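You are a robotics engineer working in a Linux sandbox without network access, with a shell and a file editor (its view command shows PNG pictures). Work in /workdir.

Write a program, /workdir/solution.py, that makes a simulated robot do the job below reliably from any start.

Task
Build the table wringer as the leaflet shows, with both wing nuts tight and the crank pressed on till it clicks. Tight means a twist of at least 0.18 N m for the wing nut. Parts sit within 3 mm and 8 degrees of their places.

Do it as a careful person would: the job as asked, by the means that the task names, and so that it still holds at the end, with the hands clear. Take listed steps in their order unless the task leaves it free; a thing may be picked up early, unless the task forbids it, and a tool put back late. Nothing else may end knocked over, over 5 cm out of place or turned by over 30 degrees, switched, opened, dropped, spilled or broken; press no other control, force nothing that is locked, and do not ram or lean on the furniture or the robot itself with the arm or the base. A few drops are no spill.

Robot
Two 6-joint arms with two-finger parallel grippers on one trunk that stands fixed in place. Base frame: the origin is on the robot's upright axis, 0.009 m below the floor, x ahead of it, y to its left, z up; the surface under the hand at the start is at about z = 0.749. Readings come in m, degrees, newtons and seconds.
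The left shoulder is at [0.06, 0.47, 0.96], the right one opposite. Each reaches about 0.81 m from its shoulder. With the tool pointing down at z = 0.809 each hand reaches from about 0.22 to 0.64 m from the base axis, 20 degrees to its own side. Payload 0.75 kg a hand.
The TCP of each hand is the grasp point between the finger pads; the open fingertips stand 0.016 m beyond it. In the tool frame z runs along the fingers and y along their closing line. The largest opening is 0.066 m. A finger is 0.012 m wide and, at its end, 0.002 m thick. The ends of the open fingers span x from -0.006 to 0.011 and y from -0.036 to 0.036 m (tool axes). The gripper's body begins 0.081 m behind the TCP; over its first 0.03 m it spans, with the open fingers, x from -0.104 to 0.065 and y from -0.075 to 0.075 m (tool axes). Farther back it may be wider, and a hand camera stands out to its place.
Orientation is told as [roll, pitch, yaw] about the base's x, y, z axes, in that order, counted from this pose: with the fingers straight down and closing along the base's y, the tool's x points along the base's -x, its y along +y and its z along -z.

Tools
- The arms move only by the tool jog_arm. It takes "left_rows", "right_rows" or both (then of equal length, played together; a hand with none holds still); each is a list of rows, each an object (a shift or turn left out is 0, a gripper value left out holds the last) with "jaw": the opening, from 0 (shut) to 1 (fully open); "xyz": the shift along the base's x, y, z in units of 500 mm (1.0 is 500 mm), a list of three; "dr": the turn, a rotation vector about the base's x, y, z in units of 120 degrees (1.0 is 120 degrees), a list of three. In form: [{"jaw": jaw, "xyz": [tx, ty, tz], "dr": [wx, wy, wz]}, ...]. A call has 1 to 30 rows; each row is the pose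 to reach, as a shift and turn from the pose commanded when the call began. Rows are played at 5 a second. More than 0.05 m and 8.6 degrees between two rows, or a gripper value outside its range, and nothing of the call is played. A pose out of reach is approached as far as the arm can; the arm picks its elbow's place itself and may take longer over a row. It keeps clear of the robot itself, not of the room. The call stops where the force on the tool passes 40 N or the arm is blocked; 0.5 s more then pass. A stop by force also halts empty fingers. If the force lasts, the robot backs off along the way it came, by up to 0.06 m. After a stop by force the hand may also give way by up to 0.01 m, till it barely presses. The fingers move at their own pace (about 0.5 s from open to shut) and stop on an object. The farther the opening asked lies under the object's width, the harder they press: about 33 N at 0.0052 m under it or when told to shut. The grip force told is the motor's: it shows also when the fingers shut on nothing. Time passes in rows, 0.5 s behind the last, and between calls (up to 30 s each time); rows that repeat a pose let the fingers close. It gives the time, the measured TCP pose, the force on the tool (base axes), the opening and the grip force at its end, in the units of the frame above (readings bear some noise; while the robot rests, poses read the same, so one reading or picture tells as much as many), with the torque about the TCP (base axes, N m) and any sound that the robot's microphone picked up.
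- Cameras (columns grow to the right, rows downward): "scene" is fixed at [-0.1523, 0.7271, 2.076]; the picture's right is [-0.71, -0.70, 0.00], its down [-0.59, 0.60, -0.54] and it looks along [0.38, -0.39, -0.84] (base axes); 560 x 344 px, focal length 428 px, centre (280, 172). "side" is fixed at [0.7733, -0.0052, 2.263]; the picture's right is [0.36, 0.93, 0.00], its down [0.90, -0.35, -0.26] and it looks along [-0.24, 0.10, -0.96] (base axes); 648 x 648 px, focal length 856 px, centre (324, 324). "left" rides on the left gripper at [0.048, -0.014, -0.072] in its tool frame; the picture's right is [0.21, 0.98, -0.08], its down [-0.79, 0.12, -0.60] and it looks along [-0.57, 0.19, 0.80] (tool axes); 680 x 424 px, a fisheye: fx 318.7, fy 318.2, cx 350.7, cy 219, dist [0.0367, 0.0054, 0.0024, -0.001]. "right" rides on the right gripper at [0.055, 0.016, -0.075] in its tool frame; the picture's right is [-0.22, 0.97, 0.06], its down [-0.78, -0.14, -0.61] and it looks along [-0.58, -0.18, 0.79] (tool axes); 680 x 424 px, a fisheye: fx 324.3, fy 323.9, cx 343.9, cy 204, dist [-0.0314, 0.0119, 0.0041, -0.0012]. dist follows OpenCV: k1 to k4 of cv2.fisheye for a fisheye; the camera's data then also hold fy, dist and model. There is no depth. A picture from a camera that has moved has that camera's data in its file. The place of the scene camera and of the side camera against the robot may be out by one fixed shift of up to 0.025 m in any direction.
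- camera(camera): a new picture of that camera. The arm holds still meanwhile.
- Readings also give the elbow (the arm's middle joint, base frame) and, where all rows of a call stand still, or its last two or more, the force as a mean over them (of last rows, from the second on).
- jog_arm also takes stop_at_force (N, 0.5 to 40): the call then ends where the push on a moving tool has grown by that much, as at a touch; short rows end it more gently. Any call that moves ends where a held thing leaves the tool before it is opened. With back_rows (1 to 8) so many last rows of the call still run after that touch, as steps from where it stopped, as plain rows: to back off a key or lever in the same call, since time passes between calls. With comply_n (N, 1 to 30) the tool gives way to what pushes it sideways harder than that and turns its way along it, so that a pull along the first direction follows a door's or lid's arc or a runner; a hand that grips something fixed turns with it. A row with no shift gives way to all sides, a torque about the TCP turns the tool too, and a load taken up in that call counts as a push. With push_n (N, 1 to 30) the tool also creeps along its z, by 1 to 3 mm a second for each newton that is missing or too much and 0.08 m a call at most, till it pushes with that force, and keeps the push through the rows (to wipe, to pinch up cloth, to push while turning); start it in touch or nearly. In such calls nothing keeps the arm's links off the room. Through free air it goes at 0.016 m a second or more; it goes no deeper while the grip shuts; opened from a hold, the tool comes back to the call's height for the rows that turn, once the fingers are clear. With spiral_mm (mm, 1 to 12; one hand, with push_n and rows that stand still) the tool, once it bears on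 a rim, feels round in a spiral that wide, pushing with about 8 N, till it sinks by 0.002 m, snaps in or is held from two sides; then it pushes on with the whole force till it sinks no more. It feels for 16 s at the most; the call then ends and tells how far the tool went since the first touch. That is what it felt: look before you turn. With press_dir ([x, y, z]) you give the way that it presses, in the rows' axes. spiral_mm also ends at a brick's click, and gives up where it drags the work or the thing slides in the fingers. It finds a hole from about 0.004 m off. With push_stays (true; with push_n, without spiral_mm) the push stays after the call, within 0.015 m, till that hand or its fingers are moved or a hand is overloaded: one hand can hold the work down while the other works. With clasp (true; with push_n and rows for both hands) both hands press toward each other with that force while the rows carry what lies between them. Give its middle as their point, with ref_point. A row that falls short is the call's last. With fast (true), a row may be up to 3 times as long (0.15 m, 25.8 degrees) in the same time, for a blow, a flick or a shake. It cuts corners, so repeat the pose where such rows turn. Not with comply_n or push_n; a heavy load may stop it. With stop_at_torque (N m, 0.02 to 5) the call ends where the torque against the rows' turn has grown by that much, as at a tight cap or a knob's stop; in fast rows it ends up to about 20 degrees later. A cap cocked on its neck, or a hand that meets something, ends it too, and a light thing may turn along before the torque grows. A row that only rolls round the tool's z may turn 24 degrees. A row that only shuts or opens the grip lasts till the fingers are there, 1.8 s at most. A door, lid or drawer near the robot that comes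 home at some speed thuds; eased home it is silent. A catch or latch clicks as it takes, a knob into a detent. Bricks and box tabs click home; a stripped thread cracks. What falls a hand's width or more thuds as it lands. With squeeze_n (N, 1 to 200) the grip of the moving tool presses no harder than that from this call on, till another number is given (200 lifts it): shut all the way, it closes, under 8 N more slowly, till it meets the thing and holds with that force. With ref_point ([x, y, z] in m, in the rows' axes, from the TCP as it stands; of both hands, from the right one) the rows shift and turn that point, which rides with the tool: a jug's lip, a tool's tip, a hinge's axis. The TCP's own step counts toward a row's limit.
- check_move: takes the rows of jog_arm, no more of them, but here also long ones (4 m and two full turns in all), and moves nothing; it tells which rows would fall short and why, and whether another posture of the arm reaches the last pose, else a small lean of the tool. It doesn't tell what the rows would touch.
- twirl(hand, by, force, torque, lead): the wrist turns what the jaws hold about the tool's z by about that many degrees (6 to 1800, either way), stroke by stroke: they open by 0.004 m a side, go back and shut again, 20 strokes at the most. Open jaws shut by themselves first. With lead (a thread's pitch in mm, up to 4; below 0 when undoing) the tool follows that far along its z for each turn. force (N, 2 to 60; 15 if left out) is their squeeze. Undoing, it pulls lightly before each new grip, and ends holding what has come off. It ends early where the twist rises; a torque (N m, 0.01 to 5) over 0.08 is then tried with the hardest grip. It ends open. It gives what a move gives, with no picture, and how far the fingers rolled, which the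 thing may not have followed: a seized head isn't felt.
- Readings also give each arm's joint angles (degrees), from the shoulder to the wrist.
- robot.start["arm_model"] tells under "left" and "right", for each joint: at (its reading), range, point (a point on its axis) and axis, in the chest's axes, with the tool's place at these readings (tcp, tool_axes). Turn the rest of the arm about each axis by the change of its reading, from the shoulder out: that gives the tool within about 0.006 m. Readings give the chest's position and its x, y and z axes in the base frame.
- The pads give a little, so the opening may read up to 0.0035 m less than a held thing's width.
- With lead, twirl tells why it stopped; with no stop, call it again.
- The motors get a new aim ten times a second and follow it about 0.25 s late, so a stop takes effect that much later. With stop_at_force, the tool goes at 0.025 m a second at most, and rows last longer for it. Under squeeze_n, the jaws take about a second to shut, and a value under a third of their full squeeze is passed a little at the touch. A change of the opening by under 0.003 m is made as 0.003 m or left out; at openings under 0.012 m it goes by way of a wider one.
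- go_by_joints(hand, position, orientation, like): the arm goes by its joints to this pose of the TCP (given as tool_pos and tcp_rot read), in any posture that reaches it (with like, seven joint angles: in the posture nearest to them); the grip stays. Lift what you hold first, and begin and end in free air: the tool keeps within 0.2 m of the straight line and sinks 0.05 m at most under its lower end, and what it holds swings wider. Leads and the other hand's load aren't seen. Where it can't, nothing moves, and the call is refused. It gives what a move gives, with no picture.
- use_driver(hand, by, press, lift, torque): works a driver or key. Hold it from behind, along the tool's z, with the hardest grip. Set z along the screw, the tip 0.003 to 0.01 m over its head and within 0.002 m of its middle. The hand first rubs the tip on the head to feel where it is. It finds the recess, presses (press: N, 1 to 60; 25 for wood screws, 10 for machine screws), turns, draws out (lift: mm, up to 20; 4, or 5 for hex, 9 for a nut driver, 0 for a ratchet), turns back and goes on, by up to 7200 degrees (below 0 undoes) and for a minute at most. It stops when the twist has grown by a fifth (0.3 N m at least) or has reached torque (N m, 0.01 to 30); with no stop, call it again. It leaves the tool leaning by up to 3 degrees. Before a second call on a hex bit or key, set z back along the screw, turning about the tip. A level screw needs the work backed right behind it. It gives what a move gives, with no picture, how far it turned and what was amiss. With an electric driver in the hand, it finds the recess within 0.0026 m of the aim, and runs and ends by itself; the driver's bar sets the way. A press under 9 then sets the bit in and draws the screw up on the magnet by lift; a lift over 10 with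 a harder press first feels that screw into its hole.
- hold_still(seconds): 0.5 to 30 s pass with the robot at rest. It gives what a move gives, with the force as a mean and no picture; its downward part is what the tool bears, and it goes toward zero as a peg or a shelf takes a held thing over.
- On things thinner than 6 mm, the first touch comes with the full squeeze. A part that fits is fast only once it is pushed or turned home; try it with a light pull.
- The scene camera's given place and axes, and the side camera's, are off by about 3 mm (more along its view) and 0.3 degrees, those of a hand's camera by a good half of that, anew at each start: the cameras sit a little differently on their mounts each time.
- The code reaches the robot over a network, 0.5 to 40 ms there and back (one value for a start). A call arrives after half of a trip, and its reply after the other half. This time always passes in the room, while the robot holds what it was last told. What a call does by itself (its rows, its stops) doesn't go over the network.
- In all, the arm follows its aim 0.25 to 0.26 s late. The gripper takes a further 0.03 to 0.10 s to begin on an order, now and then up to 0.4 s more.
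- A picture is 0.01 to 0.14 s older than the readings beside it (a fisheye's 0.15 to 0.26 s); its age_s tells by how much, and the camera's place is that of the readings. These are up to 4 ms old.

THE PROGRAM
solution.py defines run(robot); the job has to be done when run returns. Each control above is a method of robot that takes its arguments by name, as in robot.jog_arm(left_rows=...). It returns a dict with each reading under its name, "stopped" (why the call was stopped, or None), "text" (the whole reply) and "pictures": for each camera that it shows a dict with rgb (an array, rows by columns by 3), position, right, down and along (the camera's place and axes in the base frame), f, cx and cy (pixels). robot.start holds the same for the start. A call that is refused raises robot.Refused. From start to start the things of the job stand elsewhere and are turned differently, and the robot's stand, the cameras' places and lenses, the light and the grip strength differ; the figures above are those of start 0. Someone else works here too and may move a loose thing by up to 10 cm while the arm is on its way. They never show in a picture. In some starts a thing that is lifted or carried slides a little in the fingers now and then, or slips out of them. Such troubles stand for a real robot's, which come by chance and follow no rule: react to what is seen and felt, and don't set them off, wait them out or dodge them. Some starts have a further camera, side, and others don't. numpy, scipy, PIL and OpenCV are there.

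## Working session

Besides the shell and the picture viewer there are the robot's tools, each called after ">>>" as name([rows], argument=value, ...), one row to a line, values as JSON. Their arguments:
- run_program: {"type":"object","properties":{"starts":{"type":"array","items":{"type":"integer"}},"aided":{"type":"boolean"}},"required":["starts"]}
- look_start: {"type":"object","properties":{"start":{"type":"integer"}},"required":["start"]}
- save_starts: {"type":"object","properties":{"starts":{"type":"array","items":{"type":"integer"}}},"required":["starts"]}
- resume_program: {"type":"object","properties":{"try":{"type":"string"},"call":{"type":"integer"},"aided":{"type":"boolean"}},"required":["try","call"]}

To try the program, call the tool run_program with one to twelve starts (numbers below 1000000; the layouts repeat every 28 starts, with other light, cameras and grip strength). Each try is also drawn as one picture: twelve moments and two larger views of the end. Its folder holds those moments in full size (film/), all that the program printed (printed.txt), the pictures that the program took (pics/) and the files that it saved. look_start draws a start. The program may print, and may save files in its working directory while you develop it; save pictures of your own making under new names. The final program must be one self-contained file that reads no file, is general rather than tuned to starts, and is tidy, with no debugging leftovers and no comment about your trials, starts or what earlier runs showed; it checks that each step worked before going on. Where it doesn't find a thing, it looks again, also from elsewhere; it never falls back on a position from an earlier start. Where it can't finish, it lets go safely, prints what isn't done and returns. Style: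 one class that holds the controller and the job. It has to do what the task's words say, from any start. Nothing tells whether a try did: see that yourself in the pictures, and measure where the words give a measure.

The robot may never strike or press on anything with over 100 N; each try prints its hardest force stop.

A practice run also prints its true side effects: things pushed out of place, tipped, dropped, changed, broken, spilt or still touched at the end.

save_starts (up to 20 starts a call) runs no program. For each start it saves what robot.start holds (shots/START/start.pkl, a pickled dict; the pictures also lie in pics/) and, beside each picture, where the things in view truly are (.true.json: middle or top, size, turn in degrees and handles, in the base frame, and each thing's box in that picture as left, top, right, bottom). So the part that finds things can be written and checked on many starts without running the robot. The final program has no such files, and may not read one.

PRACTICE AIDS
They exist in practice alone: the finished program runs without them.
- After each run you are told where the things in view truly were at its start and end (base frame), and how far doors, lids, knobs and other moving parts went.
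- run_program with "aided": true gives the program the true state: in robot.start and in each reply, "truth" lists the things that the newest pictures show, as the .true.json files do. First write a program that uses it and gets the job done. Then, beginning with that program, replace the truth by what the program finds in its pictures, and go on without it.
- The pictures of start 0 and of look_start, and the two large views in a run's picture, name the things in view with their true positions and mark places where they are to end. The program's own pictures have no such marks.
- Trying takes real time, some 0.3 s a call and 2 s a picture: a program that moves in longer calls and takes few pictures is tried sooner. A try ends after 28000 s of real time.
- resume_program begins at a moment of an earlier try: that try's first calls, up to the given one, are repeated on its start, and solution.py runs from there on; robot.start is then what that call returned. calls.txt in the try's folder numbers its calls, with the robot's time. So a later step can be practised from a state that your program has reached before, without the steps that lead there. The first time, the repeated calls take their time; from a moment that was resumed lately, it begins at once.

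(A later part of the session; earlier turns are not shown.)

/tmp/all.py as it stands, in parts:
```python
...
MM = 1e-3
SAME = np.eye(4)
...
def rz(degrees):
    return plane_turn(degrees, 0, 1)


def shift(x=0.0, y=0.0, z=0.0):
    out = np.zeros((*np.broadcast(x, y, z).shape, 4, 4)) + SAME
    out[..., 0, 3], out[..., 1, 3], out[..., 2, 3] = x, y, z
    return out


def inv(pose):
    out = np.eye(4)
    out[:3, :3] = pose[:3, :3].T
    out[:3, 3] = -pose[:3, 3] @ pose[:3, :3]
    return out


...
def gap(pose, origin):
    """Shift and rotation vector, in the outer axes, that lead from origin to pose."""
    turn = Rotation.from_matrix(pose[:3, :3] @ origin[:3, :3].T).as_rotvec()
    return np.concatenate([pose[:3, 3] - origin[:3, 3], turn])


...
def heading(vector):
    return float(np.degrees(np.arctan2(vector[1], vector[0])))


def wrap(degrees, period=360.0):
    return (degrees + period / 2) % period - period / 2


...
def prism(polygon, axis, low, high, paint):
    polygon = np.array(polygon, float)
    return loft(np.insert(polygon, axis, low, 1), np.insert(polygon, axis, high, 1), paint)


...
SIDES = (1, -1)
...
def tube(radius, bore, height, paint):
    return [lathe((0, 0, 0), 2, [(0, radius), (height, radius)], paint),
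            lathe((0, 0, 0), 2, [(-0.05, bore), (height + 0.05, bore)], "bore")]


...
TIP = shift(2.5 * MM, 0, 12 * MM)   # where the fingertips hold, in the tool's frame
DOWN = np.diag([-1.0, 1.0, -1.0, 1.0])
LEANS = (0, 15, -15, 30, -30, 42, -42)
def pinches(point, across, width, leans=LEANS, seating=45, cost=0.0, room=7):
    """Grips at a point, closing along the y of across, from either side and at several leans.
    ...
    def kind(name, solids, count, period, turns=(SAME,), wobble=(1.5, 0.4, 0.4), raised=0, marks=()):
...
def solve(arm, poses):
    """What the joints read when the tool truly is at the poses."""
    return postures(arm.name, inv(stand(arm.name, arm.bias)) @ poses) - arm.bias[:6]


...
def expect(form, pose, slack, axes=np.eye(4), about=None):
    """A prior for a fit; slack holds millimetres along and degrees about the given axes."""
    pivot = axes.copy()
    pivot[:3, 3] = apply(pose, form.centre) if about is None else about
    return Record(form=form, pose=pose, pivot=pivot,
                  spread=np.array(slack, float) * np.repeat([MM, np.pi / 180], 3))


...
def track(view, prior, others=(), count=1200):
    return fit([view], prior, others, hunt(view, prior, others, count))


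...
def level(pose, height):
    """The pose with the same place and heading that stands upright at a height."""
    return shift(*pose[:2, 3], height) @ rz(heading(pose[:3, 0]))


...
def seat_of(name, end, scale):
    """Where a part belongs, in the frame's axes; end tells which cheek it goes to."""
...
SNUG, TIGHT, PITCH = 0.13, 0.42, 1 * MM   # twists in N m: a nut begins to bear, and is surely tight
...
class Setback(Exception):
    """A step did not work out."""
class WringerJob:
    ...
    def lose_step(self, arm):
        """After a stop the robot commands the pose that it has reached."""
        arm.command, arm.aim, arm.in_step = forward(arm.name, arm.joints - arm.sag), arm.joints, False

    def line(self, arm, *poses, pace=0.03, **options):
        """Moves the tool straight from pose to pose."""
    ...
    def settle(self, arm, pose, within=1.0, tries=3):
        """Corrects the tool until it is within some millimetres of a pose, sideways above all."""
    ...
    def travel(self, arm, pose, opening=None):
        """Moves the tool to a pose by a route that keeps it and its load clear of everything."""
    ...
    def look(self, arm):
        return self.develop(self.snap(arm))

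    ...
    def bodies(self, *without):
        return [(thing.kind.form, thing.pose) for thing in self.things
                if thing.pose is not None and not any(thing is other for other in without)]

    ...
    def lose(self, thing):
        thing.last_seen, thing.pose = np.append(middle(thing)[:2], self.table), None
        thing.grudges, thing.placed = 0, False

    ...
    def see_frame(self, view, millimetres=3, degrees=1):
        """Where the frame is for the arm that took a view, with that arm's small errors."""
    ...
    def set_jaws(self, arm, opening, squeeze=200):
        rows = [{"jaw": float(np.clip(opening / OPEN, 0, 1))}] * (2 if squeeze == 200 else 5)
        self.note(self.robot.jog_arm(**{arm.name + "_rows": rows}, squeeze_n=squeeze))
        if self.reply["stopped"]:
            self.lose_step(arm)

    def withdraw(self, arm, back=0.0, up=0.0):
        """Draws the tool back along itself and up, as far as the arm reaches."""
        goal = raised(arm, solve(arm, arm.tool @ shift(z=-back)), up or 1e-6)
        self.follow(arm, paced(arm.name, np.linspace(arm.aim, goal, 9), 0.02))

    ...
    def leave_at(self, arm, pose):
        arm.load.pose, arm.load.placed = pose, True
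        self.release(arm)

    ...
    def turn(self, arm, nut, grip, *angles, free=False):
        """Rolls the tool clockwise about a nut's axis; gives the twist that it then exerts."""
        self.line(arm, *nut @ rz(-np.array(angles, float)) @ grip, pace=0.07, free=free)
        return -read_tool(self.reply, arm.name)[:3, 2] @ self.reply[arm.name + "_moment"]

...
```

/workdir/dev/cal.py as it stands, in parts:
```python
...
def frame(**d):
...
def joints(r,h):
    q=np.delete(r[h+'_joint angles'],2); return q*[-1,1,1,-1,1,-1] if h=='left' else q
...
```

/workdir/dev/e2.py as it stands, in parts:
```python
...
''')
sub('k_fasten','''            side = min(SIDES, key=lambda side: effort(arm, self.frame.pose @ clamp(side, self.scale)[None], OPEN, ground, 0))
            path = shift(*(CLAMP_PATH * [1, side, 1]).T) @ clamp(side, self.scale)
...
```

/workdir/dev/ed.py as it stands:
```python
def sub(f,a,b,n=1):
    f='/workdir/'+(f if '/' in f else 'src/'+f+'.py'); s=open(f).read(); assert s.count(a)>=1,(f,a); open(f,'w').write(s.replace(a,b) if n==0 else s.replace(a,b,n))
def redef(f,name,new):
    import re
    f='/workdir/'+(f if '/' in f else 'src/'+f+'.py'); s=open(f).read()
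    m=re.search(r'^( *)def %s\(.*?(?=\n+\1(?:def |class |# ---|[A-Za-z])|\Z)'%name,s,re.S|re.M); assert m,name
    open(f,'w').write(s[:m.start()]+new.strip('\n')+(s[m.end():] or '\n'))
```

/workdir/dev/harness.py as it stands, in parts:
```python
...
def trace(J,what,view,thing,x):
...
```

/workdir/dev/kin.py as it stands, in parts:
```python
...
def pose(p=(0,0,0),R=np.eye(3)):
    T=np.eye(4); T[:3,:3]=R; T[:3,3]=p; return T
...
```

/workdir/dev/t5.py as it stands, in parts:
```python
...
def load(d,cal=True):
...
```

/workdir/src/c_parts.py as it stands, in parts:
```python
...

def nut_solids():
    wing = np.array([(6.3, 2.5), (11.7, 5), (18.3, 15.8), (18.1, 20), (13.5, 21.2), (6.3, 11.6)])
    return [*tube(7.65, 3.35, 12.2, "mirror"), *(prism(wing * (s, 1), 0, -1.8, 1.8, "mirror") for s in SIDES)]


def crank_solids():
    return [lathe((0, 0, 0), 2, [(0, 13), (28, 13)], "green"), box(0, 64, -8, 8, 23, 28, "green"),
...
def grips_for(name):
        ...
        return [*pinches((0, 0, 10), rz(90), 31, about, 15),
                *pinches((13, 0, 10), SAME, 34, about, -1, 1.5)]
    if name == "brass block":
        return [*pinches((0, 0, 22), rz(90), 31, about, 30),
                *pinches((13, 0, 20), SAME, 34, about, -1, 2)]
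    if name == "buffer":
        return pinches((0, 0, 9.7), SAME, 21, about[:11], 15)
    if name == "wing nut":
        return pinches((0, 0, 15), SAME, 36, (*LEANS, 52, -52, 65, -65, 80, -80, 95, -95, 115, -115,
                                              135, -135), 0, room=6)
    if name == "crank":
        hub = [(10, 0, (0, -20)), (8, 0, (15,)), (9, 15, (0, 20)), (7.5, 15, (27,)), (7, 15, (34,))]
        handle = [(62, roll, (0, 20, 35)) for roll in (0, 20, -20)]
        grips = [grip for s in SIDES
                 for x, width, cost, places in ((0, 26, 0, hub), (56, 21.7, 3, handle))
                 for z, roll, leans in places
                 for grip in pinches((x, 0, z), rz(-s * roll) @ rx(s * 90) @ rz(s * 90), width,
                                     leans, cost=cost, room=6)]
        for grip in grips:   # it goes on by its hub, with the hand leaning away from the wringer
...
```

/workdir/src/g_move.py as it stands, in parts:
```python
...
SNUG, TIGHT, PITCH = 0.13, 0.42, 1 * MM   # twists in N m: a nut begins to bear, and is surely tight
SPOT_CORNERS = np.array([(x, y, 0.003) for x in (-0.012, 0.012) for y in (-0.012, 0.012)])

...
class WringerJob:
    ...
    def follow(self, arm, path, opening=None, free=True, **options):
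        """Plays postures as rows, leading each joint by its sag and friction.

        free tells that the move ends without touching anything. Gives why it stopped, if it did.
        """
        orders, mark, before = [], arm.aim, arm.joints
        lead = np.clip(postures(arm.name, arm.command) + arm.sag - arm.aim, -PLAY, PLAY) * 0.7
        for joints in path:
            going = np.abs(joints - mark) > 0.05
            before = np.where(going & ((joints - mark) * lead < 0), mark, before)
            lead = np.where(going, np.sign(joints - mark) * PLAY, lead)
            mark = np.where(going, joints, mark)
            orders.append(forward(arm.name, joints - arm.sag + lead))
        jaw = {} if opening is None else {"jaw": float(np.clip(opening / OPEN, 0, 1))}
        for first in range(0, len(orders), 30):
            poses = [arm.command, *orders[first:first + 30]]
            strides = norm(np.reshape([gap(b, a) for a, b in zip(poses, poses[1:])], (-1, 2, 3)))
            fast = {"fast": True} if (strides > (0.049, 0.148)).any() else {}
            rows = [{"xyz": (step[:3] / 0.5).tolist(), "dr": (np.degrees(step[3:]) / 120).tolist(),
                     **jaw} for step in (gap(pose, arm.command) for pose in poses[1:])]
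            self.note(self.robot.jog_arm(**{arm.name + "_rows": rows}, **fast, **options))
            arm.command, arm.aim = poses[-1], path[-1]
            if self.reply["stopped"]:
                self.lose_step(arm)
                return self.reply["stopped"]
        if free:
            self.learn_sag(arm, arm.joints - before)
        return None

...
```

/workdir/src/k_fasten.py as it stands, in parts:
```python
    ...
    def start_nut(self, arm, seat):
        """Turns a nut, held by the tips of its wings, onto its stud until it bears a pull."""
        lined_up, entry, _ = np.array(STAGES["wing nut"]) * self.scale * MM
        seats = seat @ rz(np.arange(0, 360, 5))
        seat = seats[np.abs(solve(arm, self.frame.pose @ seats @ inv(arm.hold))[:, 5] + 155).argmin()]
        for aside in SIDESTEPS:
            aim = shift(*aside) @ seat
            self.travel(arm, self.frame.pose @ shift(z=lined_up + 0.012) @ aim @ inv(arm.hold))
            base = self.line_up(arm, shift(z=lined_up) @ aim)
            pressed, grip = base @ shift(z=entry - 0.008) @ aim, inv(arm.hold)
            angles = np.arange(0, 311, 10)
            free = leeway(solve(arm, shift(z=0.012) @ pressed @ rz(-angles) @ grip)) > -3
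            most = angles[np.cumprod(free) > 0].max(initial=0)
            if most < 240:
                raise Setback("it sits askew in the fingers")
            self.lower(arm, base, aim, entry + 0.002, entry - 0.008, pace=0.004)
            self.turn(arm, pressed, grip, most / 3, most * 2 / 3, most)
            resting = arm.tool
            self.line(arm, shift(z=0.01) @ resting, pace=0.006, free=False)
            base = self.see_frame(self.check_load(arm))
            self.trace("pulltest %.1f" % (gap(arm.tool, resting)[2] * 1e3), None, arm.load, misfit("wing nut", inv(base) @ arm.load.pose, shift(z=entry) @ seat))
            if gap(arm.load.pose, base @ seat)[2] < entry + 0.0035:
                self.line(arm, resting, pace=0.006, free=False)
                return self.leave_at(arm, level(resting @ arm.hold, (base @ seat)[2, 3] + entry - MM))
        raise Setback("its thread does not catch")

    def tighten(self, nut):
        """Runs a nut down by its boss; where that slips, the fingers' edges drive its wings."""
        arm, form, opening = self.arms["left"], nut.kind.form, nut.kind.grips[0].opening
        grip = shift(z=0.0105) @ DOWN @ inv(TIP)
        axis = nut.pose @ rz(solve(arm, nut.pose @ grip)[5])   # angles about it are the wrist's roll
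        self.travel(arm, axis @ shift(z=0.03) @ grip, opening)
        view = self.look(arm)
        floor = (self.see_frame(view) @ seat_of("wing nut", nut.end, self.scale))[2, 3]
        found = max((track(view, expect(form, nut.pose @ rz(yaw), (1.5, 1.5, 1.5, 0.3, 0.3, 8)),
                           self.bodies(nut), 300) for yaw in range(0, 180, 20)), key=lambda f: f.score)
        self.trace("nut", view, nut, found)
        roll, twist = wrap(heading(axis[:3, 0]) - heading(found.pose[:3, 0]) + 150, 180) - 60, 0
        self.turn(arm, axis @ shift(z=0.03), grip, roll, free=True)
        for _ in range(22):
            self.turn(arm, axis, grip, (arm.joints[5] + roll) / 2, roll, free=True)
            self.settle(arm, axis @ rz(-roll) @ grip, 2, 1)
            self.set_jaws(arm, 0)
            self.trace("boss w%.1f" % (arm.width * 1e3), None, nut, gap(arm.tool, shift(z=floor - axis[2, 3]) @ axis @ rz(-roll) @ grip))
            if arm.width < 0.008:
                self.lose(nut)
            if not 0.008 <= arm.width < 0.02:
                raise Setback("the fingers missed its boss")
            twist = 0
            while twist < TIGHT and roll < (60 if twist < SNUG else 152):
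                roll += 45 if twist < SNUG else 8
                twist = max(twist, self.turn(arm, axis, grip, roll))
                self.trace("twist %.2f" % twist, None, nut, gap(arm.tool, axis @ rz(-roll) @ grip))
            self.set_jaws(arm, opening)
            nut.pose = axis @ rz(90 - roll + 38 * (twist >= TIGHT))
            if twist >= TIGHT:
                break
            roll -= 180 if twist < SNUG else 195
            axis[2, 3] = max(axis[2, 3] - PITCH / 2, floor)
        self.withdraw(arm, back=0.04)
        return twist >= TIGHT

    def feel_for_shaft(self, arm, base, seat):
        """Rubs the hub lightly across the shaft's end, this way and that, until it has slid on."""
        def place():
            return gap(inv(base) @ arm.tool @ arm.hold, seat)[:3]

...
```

```bash
cd /workdir; cat src/e_see.py; cat dev/harness.py | head -150
```

```text
# ---------------------------------------------------------------- seeing

# A paint lies inside soft bounds on log red/green, log blue/green and log brightness, each
# counted from the table's; a bound is three factors and a constant.
TINTS = {
    "table": [(26, -23, 5.5, 4.7), (0, 16, 0.3, 6.2), (-17, -7, 1.2, 6.2)],
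    "green": [(-14, 4.5, -4, -1.7), (-25, -14.5, -1, -5.3)],
    "steel": [(-35, 16, -8.5, -4.4), (23, 11.5, -0.3, 5.9), (-11.5, 1, 3.4, 7.9)],
    "wood": [(-16, -7.5, -1.3, 4.2), (17, -15, -1.8, -2.9)],
    "brass": [(7.5, -20, 1.4, -5.3), (-14, -6.5, -2.6, 3.8)],
    "red": [(5, 4.5, 2, 5.6), (23, 13, -1.3, -6.4)],
    "cream": [(-61, 0, -7, -2.2), (2, -7, -7.4, 8), (22, -19, 8.8, 6.1)],
    "grey": [(-27, 5, -1.1, -3.1), (21, 18.5, 0.4, 6), (-24, 8, -18, -3.9)],
    "white": [(-33, 27, -4.3, -4.2), (41, -3, 4.7, 9.6), (-2, 0, 3.3, 7.7)],
    "black": [(0, 0, -5, -6)],
}
TINTS["mirror"] = TINTS["steel"]
FIELD_OF_VIEW = 62.0


def blur(image, width):
    return cv2.GaussianBlur(image, (0, 0), width)


def colours(rgb, softness=1.0):
    level = np.log(blur(rgb.astype(np.float32), softness) + 8)
    return level @ np.float32([[1, 0, 0], [-1, -1, 1], [0, 1, 0]])


def table_tint(pictures):
    """The commonest warm colour in a camera's pictures, which is the table's."""
    u, v, level = np.vstack([colours(rgb, 2)[:250:3, ::3].reshape(-1, 3) for rgb in pictures]).T
    warm = (level > 4.2) & (level < 5.5) & (u - v > 0.2)
    counts, us, vs = np.histogram2d(u[warm], v[warm], 100, [(-0.3, 0.7), (-0.9, 0.1)])
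    i, j = np.unravel_index(cv2.GaussianBlur(counts, (0, 0), 3).argmax(), counts.shape)
    like = warm & (np.hypot(u - us[i], v - vs[j]) < 0.1)
    return np.median([u[like], v[like], level[like]], axis=1)


def paint_odds(rgb, tint):
    """For each pixel and paint, from 0 to 255, how much it looks like that paint."""
    colour = colours(rgb) - np.float32(tint)
    like = (norm(colour[::4, ::4, :2]) < 0.08) & (np.abs(colour[::4, ::4, 2]) < 0.8)
    if like.mean() > 0.03:
        colour[..., 2] -= np.median(colour[::4, ::4, 2][like])
    odds = np.zeros((*rgb.shape[:2], len(PAINTS)), np.uint8)
    for name, bounds in TINTS.items():
        inside = [0.5 + 0.5 * np.tanh((colour @ b[:3] + b[3]) / 2) for b in np.float32(bounds)]
        odds[..., PAINTS.index(name)] = 255 * np.prod(inside, 0)
    return odds


def clear_field(lens, size, mount, opening):
    """One where a hand's camera looks past the fingers, else zero."""
    beams = rays(lens, np.dstack(np.meshgrid(np.arange(1, size[1], 3), np.arange(1, size[0], 3))))
    fingers = shape(finger_solids(opening / MM, True), 1.0, 100)
    free = np.isinf(cast_all([(fingers, inv(mount))], beams.reshape(-1, 3))[0])
    free = free.reshape(beams.shape[:2]) & (beams[..., 2] > np.cos(np.radians(FIELD_OF_VIEW)))
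    clear = cv2.resize(free.astype(np.float32), size[::-1])
    return cv2.erode(clear, np.ones((7, 7)), borderValue=0)


def odds_at(view, pixels, paints):
    height, width = view.clear.shape
    x, y = np.clip(pixels[..., 0] + 0.5, 0, width - 1), np.clip(pixels[..., 1] + 0.5, 0, height - 1)
    return view.odds[y.astype(int), x.astype(int), paints] / np.float32(255)


def support(view, edge, pixels, span):
    """How well, 0 to 1, the picture shows an outline's points at the given pixels."""
    if span not in view.blurred:
        image = blur(view.rgb.astype(np.float32), 0.6 * span)
        view.blurred[span] = np.log(image + 20)
    across, along = span * edge.normals, span * edge.normals @ [[0, 1], [-1, 0]]
    step, drift = (norm(sample(view.blurred[span], pixels + d) - sample(view.blurred[span], pixels - d))
                   for d in (across, along))
    score = np.maximum(step - drift, 0) / (step + 0.12)
    for side, paint, other in ((-1, *edge.paints), (1, *edge.paints[::-1])):
        odds = odds_at(view, pixels + side * (span + 1.5) * edge.normals,
                       np.where(paint > 0, paint, other))
        doubt = DOUBT[np.where(paint > 0, paint, other)]
        score = score * np.where(paint > 0, doubt + (1 - doubt) * odds,
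                                 1 - (0.85 - 0.7 * doubt) * odds)
    return score * sample(view.clear, pixels)


DOUBT = np.array([{"wood": 0.6, "brass": 0.4, "steel": 0.3, "cream": 0.3, "white": 0.3,
                   "black": 0.3, "mirror": 0.8, "bore": 1}.get(name, 0.1) for name in PAINTS])


def nearest_edges(view, edge, reach):
    """For each outline point, the likeliest edge within reach pixels across it, and its weight."""
    offsets = np.arange(-reach - 1, reach + 1.01, 0.5)
    pixels = edge.pixels + offsets[:, None, None] * edge.normals
    light = sample(view.light, pixels)
    slope = norm(light[2:] - light[:-2])
    before, here, after = slope[:-2], slope[1:-1], slope[2:]
    weight = support(view, edge, pixels[2:-2], 1.2) * ((here >= before) & (here > after))
    offsets = offsets[2:-2, None] + 0.25 * (after - before) / np.maximum(
        2 * here - before - after, 1e-9)
    best = (weight * np.exp(-np.square(offsets / reach))).argmax(0), np.arange(len(edge.pixels))
    return edge.pixels + np.clip(offsets[best], -99, 99)[:, None] * edge.normals, weight[best]


def displaced(prior, steps, points):
    """Points of the outer frame after small motions about the prior's pivot, in its axes."""
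    local = apply(inv(prior.pivot), points)
    turns = Rotation.from_rotvec(steps[:, 3:]).as_matrix()
    return apply(prior.pivot, local @ turns.transpose(0, 2, 1) + steps[:, None, :3])


def expect(form, pose, slack, axes=np.eye(4), about=None):
    """A prior for a fit; slack holds millimetres along and degrees about the given axes."""
    pivot = axes.copy()
    pivot[:3, 3] = apply(pose, form.centre) if about is None else about
    return Record(form=form, pose=pose, pivot=pivot,
                  spread=np.array(slack, float) * np.repeat([MM, np.pi / 180], 3))


def stepped(prior, step):
    return prior.pivot @ nudge(step) @ inv(prior.pivot) @ prior.pose


def edges_in(view, form, pose, others, spacing=3.0):
    back = inv(view.pose)
    return outline(view, form, back @ pose, [(f, back @ p) for f, p in others], spacing)


def pixels_after(view, prior, edge, steps):
    points = displaced(prior, steps, apply(prior.pose, edge.points))
    return project(view.lens, apply(inv(view.pose), points))


def hunt(view, prior, others=(), count=1200):
    """Tries many poses round the prior, ever closer to the best; gives the step to that one."""
    best, dice = np.zeros(6), np.random.default_rng(0)
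    for narrow, span in ((1.2, 4.0), (0.45, 2.5), (0.15, 1.2)):
        edge = edges_in(view, prior.form, stepped(prior, best), others)
        if len(edge.pixels) < 8:
            break
        some = dice.permutation(len(edge.pixels))[:120]
        edge = Record(points=edge.points[some], normals=edge.normals[some],
                      paints=edge.paints[:, some])
        steps = best + np.vstack([np.zeros(6), dice.normal(size=(count, 6))]) * prior.spread * narrow
        score = support(view, edge, pixels_after(view, prior, edge, steps), span).mean(1)
        best = steps[(score - 0.002 * np.square(steps / prior.spread).sum(1)).argmax()]
        count = count // 2
    return best


def fit(views, prior, others=(), step=np.zeros(6), reaches=(6, 3, 2)):
    """Draws a shape's outline onto the pictures' edges; tells the pose and how well it shows."""
    probes = np.vstack([np.zeros(6), 1e-5 * np.eye(6)])
    firmness = np.diag(prior.spread ** -2.0)
    for reach in reaches:
        found = []
        for view in views:
            edge = edges_in(view, prior.form, stepped(prior, step), others)
            if len(edge.pixels) > 3:
                found.append((view, edge, *nearest_edges(view, edge, reach)))
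        if not found:
            return Record(pose=prior.pose, score=0.0, weakest=0.0, count=0, firmness=firmness)
        weight, width = np.concatenate([item[3] for item in found]), max(reach / 4, 0.5)
        for _ in range(4):
            errors = np.hstack([((pixels_after(view, prior, edge, step + probes) - target)
                                 * edge.normals).sum(2) for view, edge, target, _ in found])
            slopes, errors = (errors[1:] - errors[0]) / 1e-5, errors[0]
            pull = slopes * weight / (width ** 2 + errors ** 2) / 4
            step = step - np.linalg.solve(pull @ slopes.T + firmness,
                                          pull @ errors + firmness @ step)
    met, telling = weight * np.exp(-0.5 * errors ** 2), np.square(unit(slopes[:3].T).T[:2])
    return Record(pose=stepped(prior, step), score=met.sum() / (len(met) + 5), count=len(met),
                  weakest=((telling @ met + 0.5) / (telling.sum(1) + 2)).min(),
                  firmness=pull @ slopes.T + firmness)


def track(view, prior, others=(), count=1200):
    return fit([view], prior, others, hunt(view, prior, others, count))


def probe_of(form, lie):
    """Points inside a shape that lies on the table, their paints, and a ring of points round it."""
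    dice = np.random.default_rng(0)
    points = dice.uniform(form.low, form.high, (3000, 3))
    depth = np.maximum.reduceat(points @ form.planes[:, :3].T + form.planes[:, 3], form.starts, 1)
    inside = np.flatnonzero(depth.min(1) < 0)[:60 if form.radius > 0.05 else 16]
    corners = apply(lie, form.corners)
    hull = corners[ConvexHull(corners[:, :2]).vertices, :2]
    hull = np.vstack([hull, hull[:1]])
    way = np.concatenate([[0], np.cumsum(norm(np.diff(hull, axis=0)))])
    marks = np.linspace(0, way[-1], len(inside) * 2 // 3, endpoint=False)
    ring = np.column_stack([np.interp(marks, way, hull[:, i]) for i in range(2)])
    ring += 0.014 * unit(np.roll(ring, -1, 0) - np.roll(ring, 1, 0)) @ [[0, -1], [1, 0]]
    height = min(apply(lie, form.centre)[2], 0.025)
    return Record(inside=apply(lie, points[inside]), paints=form.paints[depth[inside].argmin(1)],
                  ring=np.insert(ring, 2, height, 1))


def likeness(views, points, paints):
    """Mean odds, over the views that show them, that points bear the given paints."""
    total = weights = 0.0
    for view in views:
        seen = apply(inv(view.pose), points)
        pixels = project(view.lens, seen)
        weight = sample(view.clear, pixels) * np.minimum(0.4 / norm(seen), 1.3) ** 3
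        total, weights = total + weight * odds_at(view, pixels, paints), weights + weight
    return (total + 0.015) / (weights + 0.05)


def sweep(views, form, lie, spots, yaws, most):
    """The poses, among spots on the table and yaws, where a shape's paints show best."""
    probe = probe_of(form, lie)
    middle = norm(probe.inside[:, :2]).argmin()
    paint = np.bincount(probe.paints).argmax()
    hint = likeness(views, spots + [0, 0, probe.inside[middle, 2]], probe.paints[middle])
    spots = spots[np.argsort(-hint)[:min(900, max(1, (hint > 0.35).sum()))]]
    scores = np.array([
        likeness(views, spots[:, None] + apply(rz(yaw), probe.inside), probe.paints).mean(1)
        - 0.7 * likeness(views, spots[:, None] + apply(rz(yaw), probe.ring), paint).mean(1)
        for yaw in yaws])
    found = []
    while len(found) < most and scores.max() > -1:
        i, j = np.unravel_index(scores.argmax(), scores.shape)
        found.append(Record(pose=shift(*spots[j]) @ rz(yaws[i]) @ lie, score=scores[i, j]))
        scores[:, norm(spots - spots[j]) < 0.025] = -1
    return found


def best_views(views, form, pose, others, count):
    """The views that show most of a shape, and from nearest."""
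    points = apply(pose, form.points[::max(1, len(form.points) // 40)])

    def worth(view):
        seen = apply(inv(view.pose), points)
        front = cast_all([(f, inv(view.pose) @ p) for f, p in others], unit(seen))[0] > norm(seen)
        shown = sample(view.clear, project(view.lens, seen)) * front
        return shown.mean() ** 2 / norm(seen).mean() ** 2

    ranked = sorted(((worth(view), i) for i, view in enumerate(views)), reverse=True)[:count]
    return [views[i] for value, i in ranked if value > 0.3 * ranked[0][0]]


import sys,pickle,traceback,os,copy
np.set_printoptions(suppress=True,linewidth=220,precision=1)
class Spy:
    def __init__(s,r): s.r=r; s.n=0; s.start=r.start; s.Refused=r.Refused; s.truth={}; s.last=r.start; s.seen=[]; s.t=r.start.get('time_s',0); s.keep(r.start)
    def keep(s,o):
        if o.get('truth'): s.now=o['truth']; s.seen.append((s.n,o['truth']))
    def __getattr__(s,name):
        f=getattr(s.r,name)
        def g(**k):
            s.n+=1; o=f(**k); s.keep(o); s.last=o; s.t=o.get('time_s',s.t)
            if o.get('stopped'): log('  STOP',name,o['stopped'])
            for l in o.get('text','').split('\n'):
                if any(w in l for w in('sound','hear','click','thud','crack','microph')) or (name=='twirl' or 'push_n' in k) and not l.startswith(('left_','right_','chest','time')): log('  TEXT',l)
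            return o
        return g
def log(*a): print('%4d %4.0f'%(SPY.n,SPY.t),*a,flush=True)
def six(g): return (np.asarray(g)*[1e3,1e3,1e3,57.3,57.3,57.3]).round(1)
def state(J): return {k:v for k,v in J.__dict__.items() if k not in('robot','reply')}
def checkpoint(J,name):
    pickle.dump(state(J),open('ck_%s_%d.pkl'%(name,SPY.n),'wb')); log('== checkpoint',name,'cpu %.0f'%time.process_time())
def raw(v): return Record(hand=v.hand,lens=v.lens,joints=v.joints,rgb=v.rgb,width=v.width,n=getattr(v,'n',0))
VIEWS=[]
_snap=WringerJob.snap
def snap(J,arm):
    v=_snap(J,arm); v.n=SPY.n; r=raw(v); r.rgb=None; r.things=[(t.kind.name,t.pose) for t in J.things]; r.hold=getattr(arm,'hold',None) if arm.load else None; r.load=arm.load and arm.load.kind.name; r.bias=arm.bias; VIEWS.append(r); return v
WringerJob.snap=snap
def trace(J,what,view,thing,x):
    if what=='step': checkpoint(J,x[0].split()[0][:4]+(str(x[-1]) if len(x)>2 else '')); return
    if what=='setback': log('SETBACK',x); return
    n=thing.kind.name[:5]
    if what=='width': return
    if what=='leg':
        T=thing.pose@x.twin@x.grip.pose; log('LEG',n,x.arm.name,'cost %.1f'%x.cost,'at',middle(thing)*1e3,'tilt %.0f'%angle(T[:3,2],[0,0,-1]),'odd' if not x.grip.width else 'seat' if x.stop is None else x.stop[:3,3]*1e3); return
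    if view is None: log(' ',what,n,six(x),true_rel(J,thing) if what=='SEAT' else crank_rel(J) if what[:4] in('feel','prod','clam') else ''); return
    a=J.arms[view.hand]; old=a.tool@a.hold if what=='load' else thing.pose; new=nearest_twin(thing.kind,x.pose,old); B=inv(a.tool@TIP)
    log(' ',what,n,'s%.0f w%.0f n%d'%(x.score*100,x.weakest*100,x.count),six(gap(B@new@inv(old)@inv(B),SAME) if what=='load' else gap(new,old)),'dw %.1f'%((a.width-a.grip.width)*1e3) if what=='load' else '')
    z=2; im=cv2.resize((255*(view.rgb[...,::-1]/255.)**.8).astype(np.uint8),None,fx=z,fy=z,interpolation=cv2.INTER_CUBIC) if getattr(view,'im',None) is None else view.im; view.im=im
    for p in edges_in(view,thing.kind.form,x.pose,J.bodies(thing),2.5).pixels: cv2.circle(im,tuple(np.round((p+.5)*z-.5).astype(int).tolist()),1,(255,255,0) if what=='frame' else (255,0,255),-1)
    cv2.imwrite('v%04d.jpg'%view.n,im,[1,80])
WringerJob.trace=trace
_follow=WringerJob.follow; MOVES=open('moves.txt','w')
def follow(J,arm,path,*a,**k):
    q=arm.joints; r=_follow(J,arm,path,*a,**k); T=biased(arm.name,arm.bias,path[-1]); B=inv(rz(path[-1][0]))
    print(SPY.n,sys._getframe(1).f_code.co_name,sys._getframe(2).f_code.co_name,len(path),'dq',path[-1]-q,'eq',arm.joints-path[-1],'err',six(gap(B@arm.tool,B@T)),'sag',arm.sag,'q',arm.joints,'lag',(arm.joints-postures(arm.name,arm.command))*10,arm.name,k.get('free',True),file=MOVES,flush=True); return r
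WringerJob.follow=follow
TN={'frame':'frame','leaflet':'leaflet','bar':'top bar','pan':'drip','grey roller':'grey top','cream roller':'cream','rest':'rest','crank':'crank','buffer':'buffer','brass block':'brass','wing nut':'nut','bearing':'bearing'}
def true_rel(J,t):
    T=[o for _,x in SPY.seen for o in x]
    if not T: return ''
    f=[o for o in T if 'frame' in o['name']][-1]; F=shift(*f['centre'][:2],f['foot_top_z'][0])@rz(heading(J.frame.pose[:3,0])); S=seat_of(t.kind.name,t.end,J.scale); c=apply(S,t.kind.form.centre)
    O=[o for o in SPY.now if TN[t.kind.name] in o['name']]
    if not O: return 'unseen'
    o=min(O,key=lambda o:norm(apply(inv(F),np.array(o['centre']))-c)); return '%s tilt %s yaw %s z %s'%((apply(inv(F),np.array(o['centre']))-c)*1e3,o['tilt'],o['yaw'],o['foot_top_z'])
def crank_rel(J):
    T=[o for _,x in SPY.seen for o in x]
    if not T: return ''
    L=lambda n:[o for o in T if n in o['name']][-1]; f=L('frame'); F=inv(shift(*f['centre'][:2],f['foot_top_z'][0])@rz(heading(J.frame.pose[:3,0]))); P=lambda n:apply(F,np.array(L(n)['centre']))*1e3; k=J.scale
    c=P('crank'); r=P('cream')[0]-12*k
    return 'T eng %.1f yz %s tilt %d cream %.1f grey %.1f'%(180*k+r-c[0]+44*k,c[1:]-[0,80.5*k],L('crank')['tilt'],r,P('grey top')[0])
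def run(robot):
    global SPY
    sys.stdout=open('out.txt','w'); SPY=Spy(robot)
    if 'RESUME' in globals():
        J=WringerJob.__new__(WringerJob); J.robot=SPY; r=robot.start if 'left_tool_pos' in robot.start else SPY.hold_still(seconds=0.5)
        C=[(f,pickle.load(open(f,'rb'))) for f in RESUME]
        f,c=min(C,key=lambda c:sum(norm(c[1]['arms'][h].joints-postures(h,read_tool(r,h))) for h in HANDS)); J.__dict__.update(c); J.note(r); SPY.n+=int(f[:-4].split('_')[-1]); log('resumed',f)
        if hasattr(J,'kinds'):
            J.kinds=make_kinds(J.scale)
            for t in J.things:
                if t.kind.name in STAGES or t is J.frame: t.kind=J.kinds[t.kind.name]; t.grudges=0
        if 'fixup' in globals(): fixup(J)
    else: J=WringerJob(SPY)
    try: main(J)
    except Exception: traceback.print_exc(file=sys.stdout)
    finally:
        checkpoint(J,'end'); pickle.dump((VIEWS,SPY.seen),open('views.pkl','wb')); sys.stdout.flush()
```

```bash
cd /workdir/dev; cat ed.py rs xr.py xb.py; python - <<'E'
import json,glob,numpy as np
D={}
for f in glob.glob('/workdir/shots/*/pics/000_scene.true.json'):
    T=json.load(open(f)); T=T if isinstance(T,list) else T.get('things',T)
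    for o in T:
        c=np.array(o['centre']); d=np.hypot(c[0]-.06,abs(c[1])-.47); D.setdefault(o['name'][:22],[]).append(d)
for k,v in D.items(): print(k,len(v),np.round([min(v),max(v)],3))
E
```

```text
def sub(f,a,b,n=1):
    f='/workdir/'+(f if '/' in f else 'src/'+f+'.py'); s=open(f).read(); assert s.count(a)>=1,(f,a); open(f,'w').write(s.replace(a,b) if n==0 else s.replace(a,b,n))
def redef(f,name,new):
    import re
    f='/workdir/'+(f if '/' in f else 'src/'+f+'.py'); s=open(f).read()
    m=re.search(r'^( *)def %s\(.*?(?=\n+\1(?:def |class |# ---|[A-Za-z])|\Z)'%name,s,re.S|re.M); assert m,name
    open(f,'w').write(s[:m.start()]+new.strip('\n')+(s[m.end():] or '\n'))
#!/bin/bash
# dev/rs STEPS TOW run/ck ... : builds a resuming solution
cd /workdir; s=$1; t=$2; shift 2; L=""; for a in "$@"; do f=$(ls runs/${a%%/*}/ck_${a##*/}_*.pkl | head -1); L="$L'/workdir/$f',"; echo $f; done
echo "RESUME=[$L]; STEPS=$s; TOW=$t" > /tmp/rs.py; dev/mk dev/harness.py /tmp/rs.py dev/xr.py
def main(J):
    steps=[(n,e) for n in STAGES for e in SIDES[:J.kinds[n].count] if not any(t.seated and t.end==e for t in J.named(n))][:STEPS]
    if not J.named('pan')[0].seated and not getattr(J,'studied',0) and TOW: J.persist(J.draw_frame_near); J.persist(J.study_frame)
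    for n,e in steps: J.trace('step',None,None,(n,0,n,e)); J.persist(J.fit_part,n,e)
    log('DONE'); J.park()
def main(J):
    J.build()
green wringer frame 40 [0.474 0.698]
white drip pan 40 [0.277 0.602]
wooden bearing block 80 [0.224 0.657]
brass pressure block 80 [0.223 0.719]
red rubber buffer 80 [0.195 0.645]
cream drive roller 40 [0.265 0.581]
grey top roller 40 [0.236 0.539]
green top bar 40 [0.322 0.694]
wing nut 80 [0.154 0.682]
green wringer crank 40 [0.385 0.639]
wooden roller rest 40 [0.272 0.561]
wringer leaflet 14 [0.66 0.81]
```

```bash
cd /workdir/runs; for d in 03[0-9]_* 04[0-3]_* 054_*; do [ -f $d/out.txt ] && awk -v d=$d '/LEG/{leg=$0; tl=$2; n++} /grasp/{tg=$2} /left the tool/{print d, $1, "dt", $2-tg, "leg#" n, substr(leg,11,22), "| prev:", substr(prev,11,30)} {if($0!~/TEXT|STOP/)prev=$0}' $d/out.txt; done; for d in 043_* 054_*; do echo -n "$d:$(grep -c LEG $d/out.txt) "; done
```

```text
043_start15 856 dt 21 leg#44 LEG wing  left cost 0. | prev:   pulltest wing  [-0.9  0.   5
043_start33 585 dt 20 leg#28 LEG wing  left cost 0. | prev:   pulltest wing  [-1.3 -0.1  5
043_start33 597 dt 3 leg#29 LEG wing  left cost 3. | prev:   grasp wing  [ 0.8  0.   0.3 
054_start10 105 dt 44 leg#3 LEG pan left cost 6.0  | prev:   pull 286 F[18.4 18.4] sw7 l4
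054_start12 144 dt 72 leg#4 LEG pan left cost 7.0  | prev:   pull 83 F[-14.   21.9] sw22 
054_start15 836 dt 65 leg#39 LEG wing  left cost 0. | prev:   lower 3 wing  [ 3.4 -1.  11.
054_start15 957 dt 22 leg#43 LEG wing  left cost 0. | prev:   lower 3 wing  [ 0.8 -2.6 12.
054_start28 484 dt 9 leg#20 LEG wing  left cost 0. | prev:   load wing  s54 w53 n89 [ 0.1
054_start28 533 dt 16 leg#22 LEG wing  left cost 0. | prev:   lineup wing  [ 0.2  0.3 -1.8
054_start33 716 dt 63 leg#31 LEG wing  left cost 0. | prev:   twist 0.05 wing  [-1.8 -0.8 
054_start33 879 dt 6 leg#34 LEG wing  left cost 2. | prev:   grasp wing  [ 1.8  0.5  0.3 
054_start37 203 dt 70 leg#3 LEG bar left cost 7.0  | prev:   pull 97 F[15.3 16.7] sw26 l1
043_start0:30 043_start10:12 043_start15:44 043_start28:29 043_start33:34 043_start35:30 043_start37:18 043_start7:25 054_start10:3 054_start12:4 054_start15:43 054_start16:0 054_start2:0 054_start28:26 054_start33:36 054_start35:27 054_start37:3 054_start7:27 
```

```bash
cd /workdir/dev; grep -c thud ../runs/04[0-3]_*/out.txt ../runs/054_*/out.txt | grep -v ':0'; cat > /tmp/e1.py <<'E'
from ed import *
redef('c_parts','nut_solids','''
def nut_solids():
    wing = np.array([(6.5, 2.6), (12, 5.1), (18.8, 16.2), (18.6, 20.5), (13.8, 21.7), (6.5, 11.9)])
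    wings = [prism(wing * (s, 1), 0, -1.85, 1.85, "mirror") for s in SIDES]
    return [*tube(7.85, 3.4, 12.5, "mirror"), *wings]
''')
sub('c_parts','''        return pinches((0, 0, 15), SAME, 36, (*LEANS, 52, -52, 65, -65, 80, -80, 95, -95, 115, -115,
                                              135, -135), 0, room=6)
''','''        leans = (*LEANS[1:], *(s * lean for lean in (52, 65, 80, 95, 115, 135) for s in SIDES))
        return [*pinches((0, 0, 11), SAME, 36.5, (0,), room=6),
                *pinches((0, 0, 15.5), SAME, 36.5, leans, -1, room=6)]
''')
sub('g_move','''                self.lose_step(arm)
                return self.reply["stopped"]
''','''                self.lose_step(arm)
                if "left the tool" in self.reply["stopped"]:
                    raise Setback("it has slipped out of the fingers")
                return self.reply["stopped"]
''')
sub('g_move','''SPOT_CORNERS =''','''THREAD = 5.5 * MM   # how high over its seat a loose nut rests
SPOT_CORNERS =''')
sub('k_fasten','''            if gap(arm.load.pose, base @ seat)[2] < entry + 0.0035:
                self.line(arm, resting, pace=0.006, free=False)
                return self.leave_at(arm, level(resting @ arm.hold, (base @ seat)[2, 3] + entry - MM))
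''','''            if gap(arm.load.pose, base @ seat)[2] < entry + 0.001:
                self.line(arm, resting, pace=0.006, free=False)
                return self.leave_at(arm, shift(z=THREAD) @ self.frame.pose @ seat)
''')
redef('k_fasten','tighten','''
    def tighten(self, nut):
        """Runs a nut down by its boss; where that slips, the fingers' edges drive its wings."""
        arm, opening = self.arms["left"], nut.kind.grips[0].opening
        seat, grip = seat_of("wing nut", nut.end, self.scale), shift(z=0.0095) @ DOWN @ inv(TIP)
        height = max(gap(nut.pose, self.frame.pose @ seat)[2], 0)
        self.travel(arm, shift(z=height + 0.03) @ self.frame.pose @ seat @ grip, opening)
        view = self.look(arm)
        seat = self.see_frame(view) @ seat
        seat = level(seat, seat[2, 3]) @ rz(solve(arm, seat @ grip)[5])   # angles about it are the wrist's
        found = max((track(view, expect(nut.kind.form, seat @ shift(z=height) @ rz(yaw), (1, 1, 2, 0.3, 0.3, 8)),
                           self.bodies(nut), 300) for yaw in range(0, 180, 20)), key=lambda f: f.score)
        self.trace("nut", view, nut, found)
        if found.score < 0.2:
            self.lose(nut)
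            raise Setback("it is not on its stud")
        roll, twist = wrap(heading(seat[:3, 0]) - heading(found.pose[:3, 0]) + 150, 180) - 60, 0
        self.turn(arm, seat @ shift(z=height + 0.03), grip, roll, free=True)
        for _ in range(22):
            axis = seat @ shift(z=height)
            self.turn(arm, axis, grip, (arm.joints[5] + roll) / 2, roll, free=True)
            self.settle(arm, axis @ rz(-roll) @ grip, 2, 1)
            self.set_jaws(arm, 0)
            self.trace("boss w%.1f" % (arm.width * 1e3), None, nut, gap(arm.tool, seat @ rz(-roll) @ grip))
            if not 0.008 <= arm.width < 0.02:
                raise Setback("the fingers missed its boss")
            twist = 0
            while twist < TIGHT and roll < (60 if twist < SNUG else 152):
                roll += 45 if twist < SNUG else 8
                twist = max(twist, self.turn(arm, axis, grip, roll))
                self.trace("twist %.2f" % twist, None, nut, gap(arm.tool, axis @ rz(-roll) @ grip))
            self.set_jaws(arm, opening)
            nut.pose = axis @ rz(90 - roll + 38 * (twist >= TIGHT))
            if twist >= TIGHT:
                break
            roll -= 180 if twist < SNUG else 195
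            height = max(height - PITCH / 2, 0)
        self.withdraw(arm, back=0.04)
        if twist < TIGHT:
            raise Setback("it does not get tight")
        return True
''')
E
python /tmp/e1.py; grep -n "wing1\|wing-1" ../runs/054_start7/out.txt; ./lo 054_start7 514 640 | cut -c1-130 | head -90
```

```text
../runs/043_start0/out.txt:1
../runs/043_start28/out.txt:1
../runs/043_start37/out.txt:1
../runs/054_start15/out.txt:2
../runs/054_start28/out.txt:1
../runs/054_start35/out.txt:1
364: 514  816 == checkpoint wing1 cpu 109
 0 0 == checkpoint find cpu 0
 514 816 frame frame s51 w44 n146 [-1 -0.6 -1.3 0.1 0 0.5] 
 514 816 seated bar s67 w59 n185 [2.1 -0.2 -0.8 -0.3 0.5 -1 ] 
 514 816 SEAT bar [1.3 -0.1 0.4 0.5 0.4 -0.2] [1.3 -0.6 0.7] tilt 0 yaw 71.0 z [0.901, 0.914]
 514 816 == checkpoint wing1 cpu 109
 514 816 LEG wing left cost 21.4 at [394.3 211.1 741.4] tilt 40 [330.7 409.4 742.2]
 516 820 lying wing s37 w32 n82 [-16.6 23.9 -0.1 -3.3 2.5 58.6] 
 516 820 SETBACK it has moved
 518 823 LEG wing left cost 1.3 at [371.1 227.9 741.4] tilt 30 odd
 520 826 lying wing s33 w34 n55 [-1.6 0.4 0.3 4.1 -2.3 0 ] 
 522 828 lying wing s37 w35 n71 [0.5 0.6 0.1 -3 -0.7 0.2] 
 524 832 grasp wing [-0.6 0.2 1 0.1 -0.1 -0.4] 
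 530 846 down wing [2.9 -0.6 0.1 0 -0.9 -0.1] 
 532 849 LEG wing left cost 8.2 at [336.1 417.7 741.4] tilt 30 [447.7 694.5 736.4]
 534 853 lying wing s37 w33 n56 [15.5 -7.3 -0.9 2.2 -0.7 10 ] 
 536 855 lying wing s38 w32 n60 [-0.3 -0.6 -0.2 -1.3 -1.4 -0.1] 
 537 857 grasp wing [0.5 0.8 0.6 0.3 0 -0.1] 
 540 861 load wing s60 w62 n59 [-1.4 0.2 -0.1 0.2 -3.4 0.7] dw -1.5
 542 864 load wing s43 w40 n60 [0.1 -0.1 -0.2 0.4 0.7 0.2] dw -1.5
 544 868 down wing [0.6 0.8 0 0.3 -0.2 0 ] 
 546 870 LEG wing left cost 0.0 at [447.7 694.5 744 ] tilt 0 seat
 548 875 lying wing s36 w35 n95 [0.2 -2.4 0.2 0.2 1.8 1 ] 
 550 877 lying wing s37 w35 n112 [-0.5 0.9 0.6 1 2.6 -0.1] 
 551 879 grasp wing [0.2 -0.1 0.9 0.1 -0.2 0 ] 
 554 882 load wing s49 w46 n91 [0.6 -0.1 -1 -1.3 -0.6 0.5] dw -1.5
 557 891 load wing s49 w47 n90 [0.4 -0.1 -0.6 -1 -1 0.1] dw -1.5
 557 891 frame frame s53 w54 n295 [-0.8 0.6 0.3 -0.1 0.2 -0.1] 
 557 891 lineup wing [-3.5 1.1 13.9 0.8 1 0 ] 
 559 893 load wing s48 w48 n87 [0 0 -0.1 -0.5 0 -0.1] dw -1.5
 559 893 frame frame s59 w59 n248 [-0.5 0.5 0 -0.2 0.2 -0.1] 
 559 893 lineup wing [0.7 0.2 0.1 0.2 0.1 0 ] 
 560 896 lower 3 wing [-0.7 -2.3 4.8 -0.5 -0.2 -0.3] 
 563 903 load wing s49 w50 n88 [-0.1 0 1.6 0.1 0.9 -1.1] dw -1.5
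 563 903 frame frame s43 w30 n201 [-1.9 -0.8 0.9 -0.2 0.3 0.4] 
 563 903 pulltest 2.6 wing [1 -0.1 -4.2 -0.2 -1.3 0 ] 
 568 911 frame frame s51 w42 n214 [-0.5 1.4 -1.3 -0.1 0.5 0 ] 
 568 911 nut wing s40 w39 n109 [-3.3 -0.9 -2.3 0 0 0.3] 
 571 918 boss w2.4 wing [-0.6 -2.9 13.1 -0.3 -0.2 0.3] 
 571 918 SETBACK the fingers missed its boss
 573 920 SETBACK no hand can get at it
 575 924 SETBACK no hand can get at it
 639 1038 SETBACK it is nowhere to be seen
Stopped at wing nut: no hand can get at it Not done: wing nut, wing nut, crankTraceback (most recent call last):
  File "/tmp/e1.py", line 1, in <module>
    from ed import *
ModuleNotFoundError: No module named 'ed'
```

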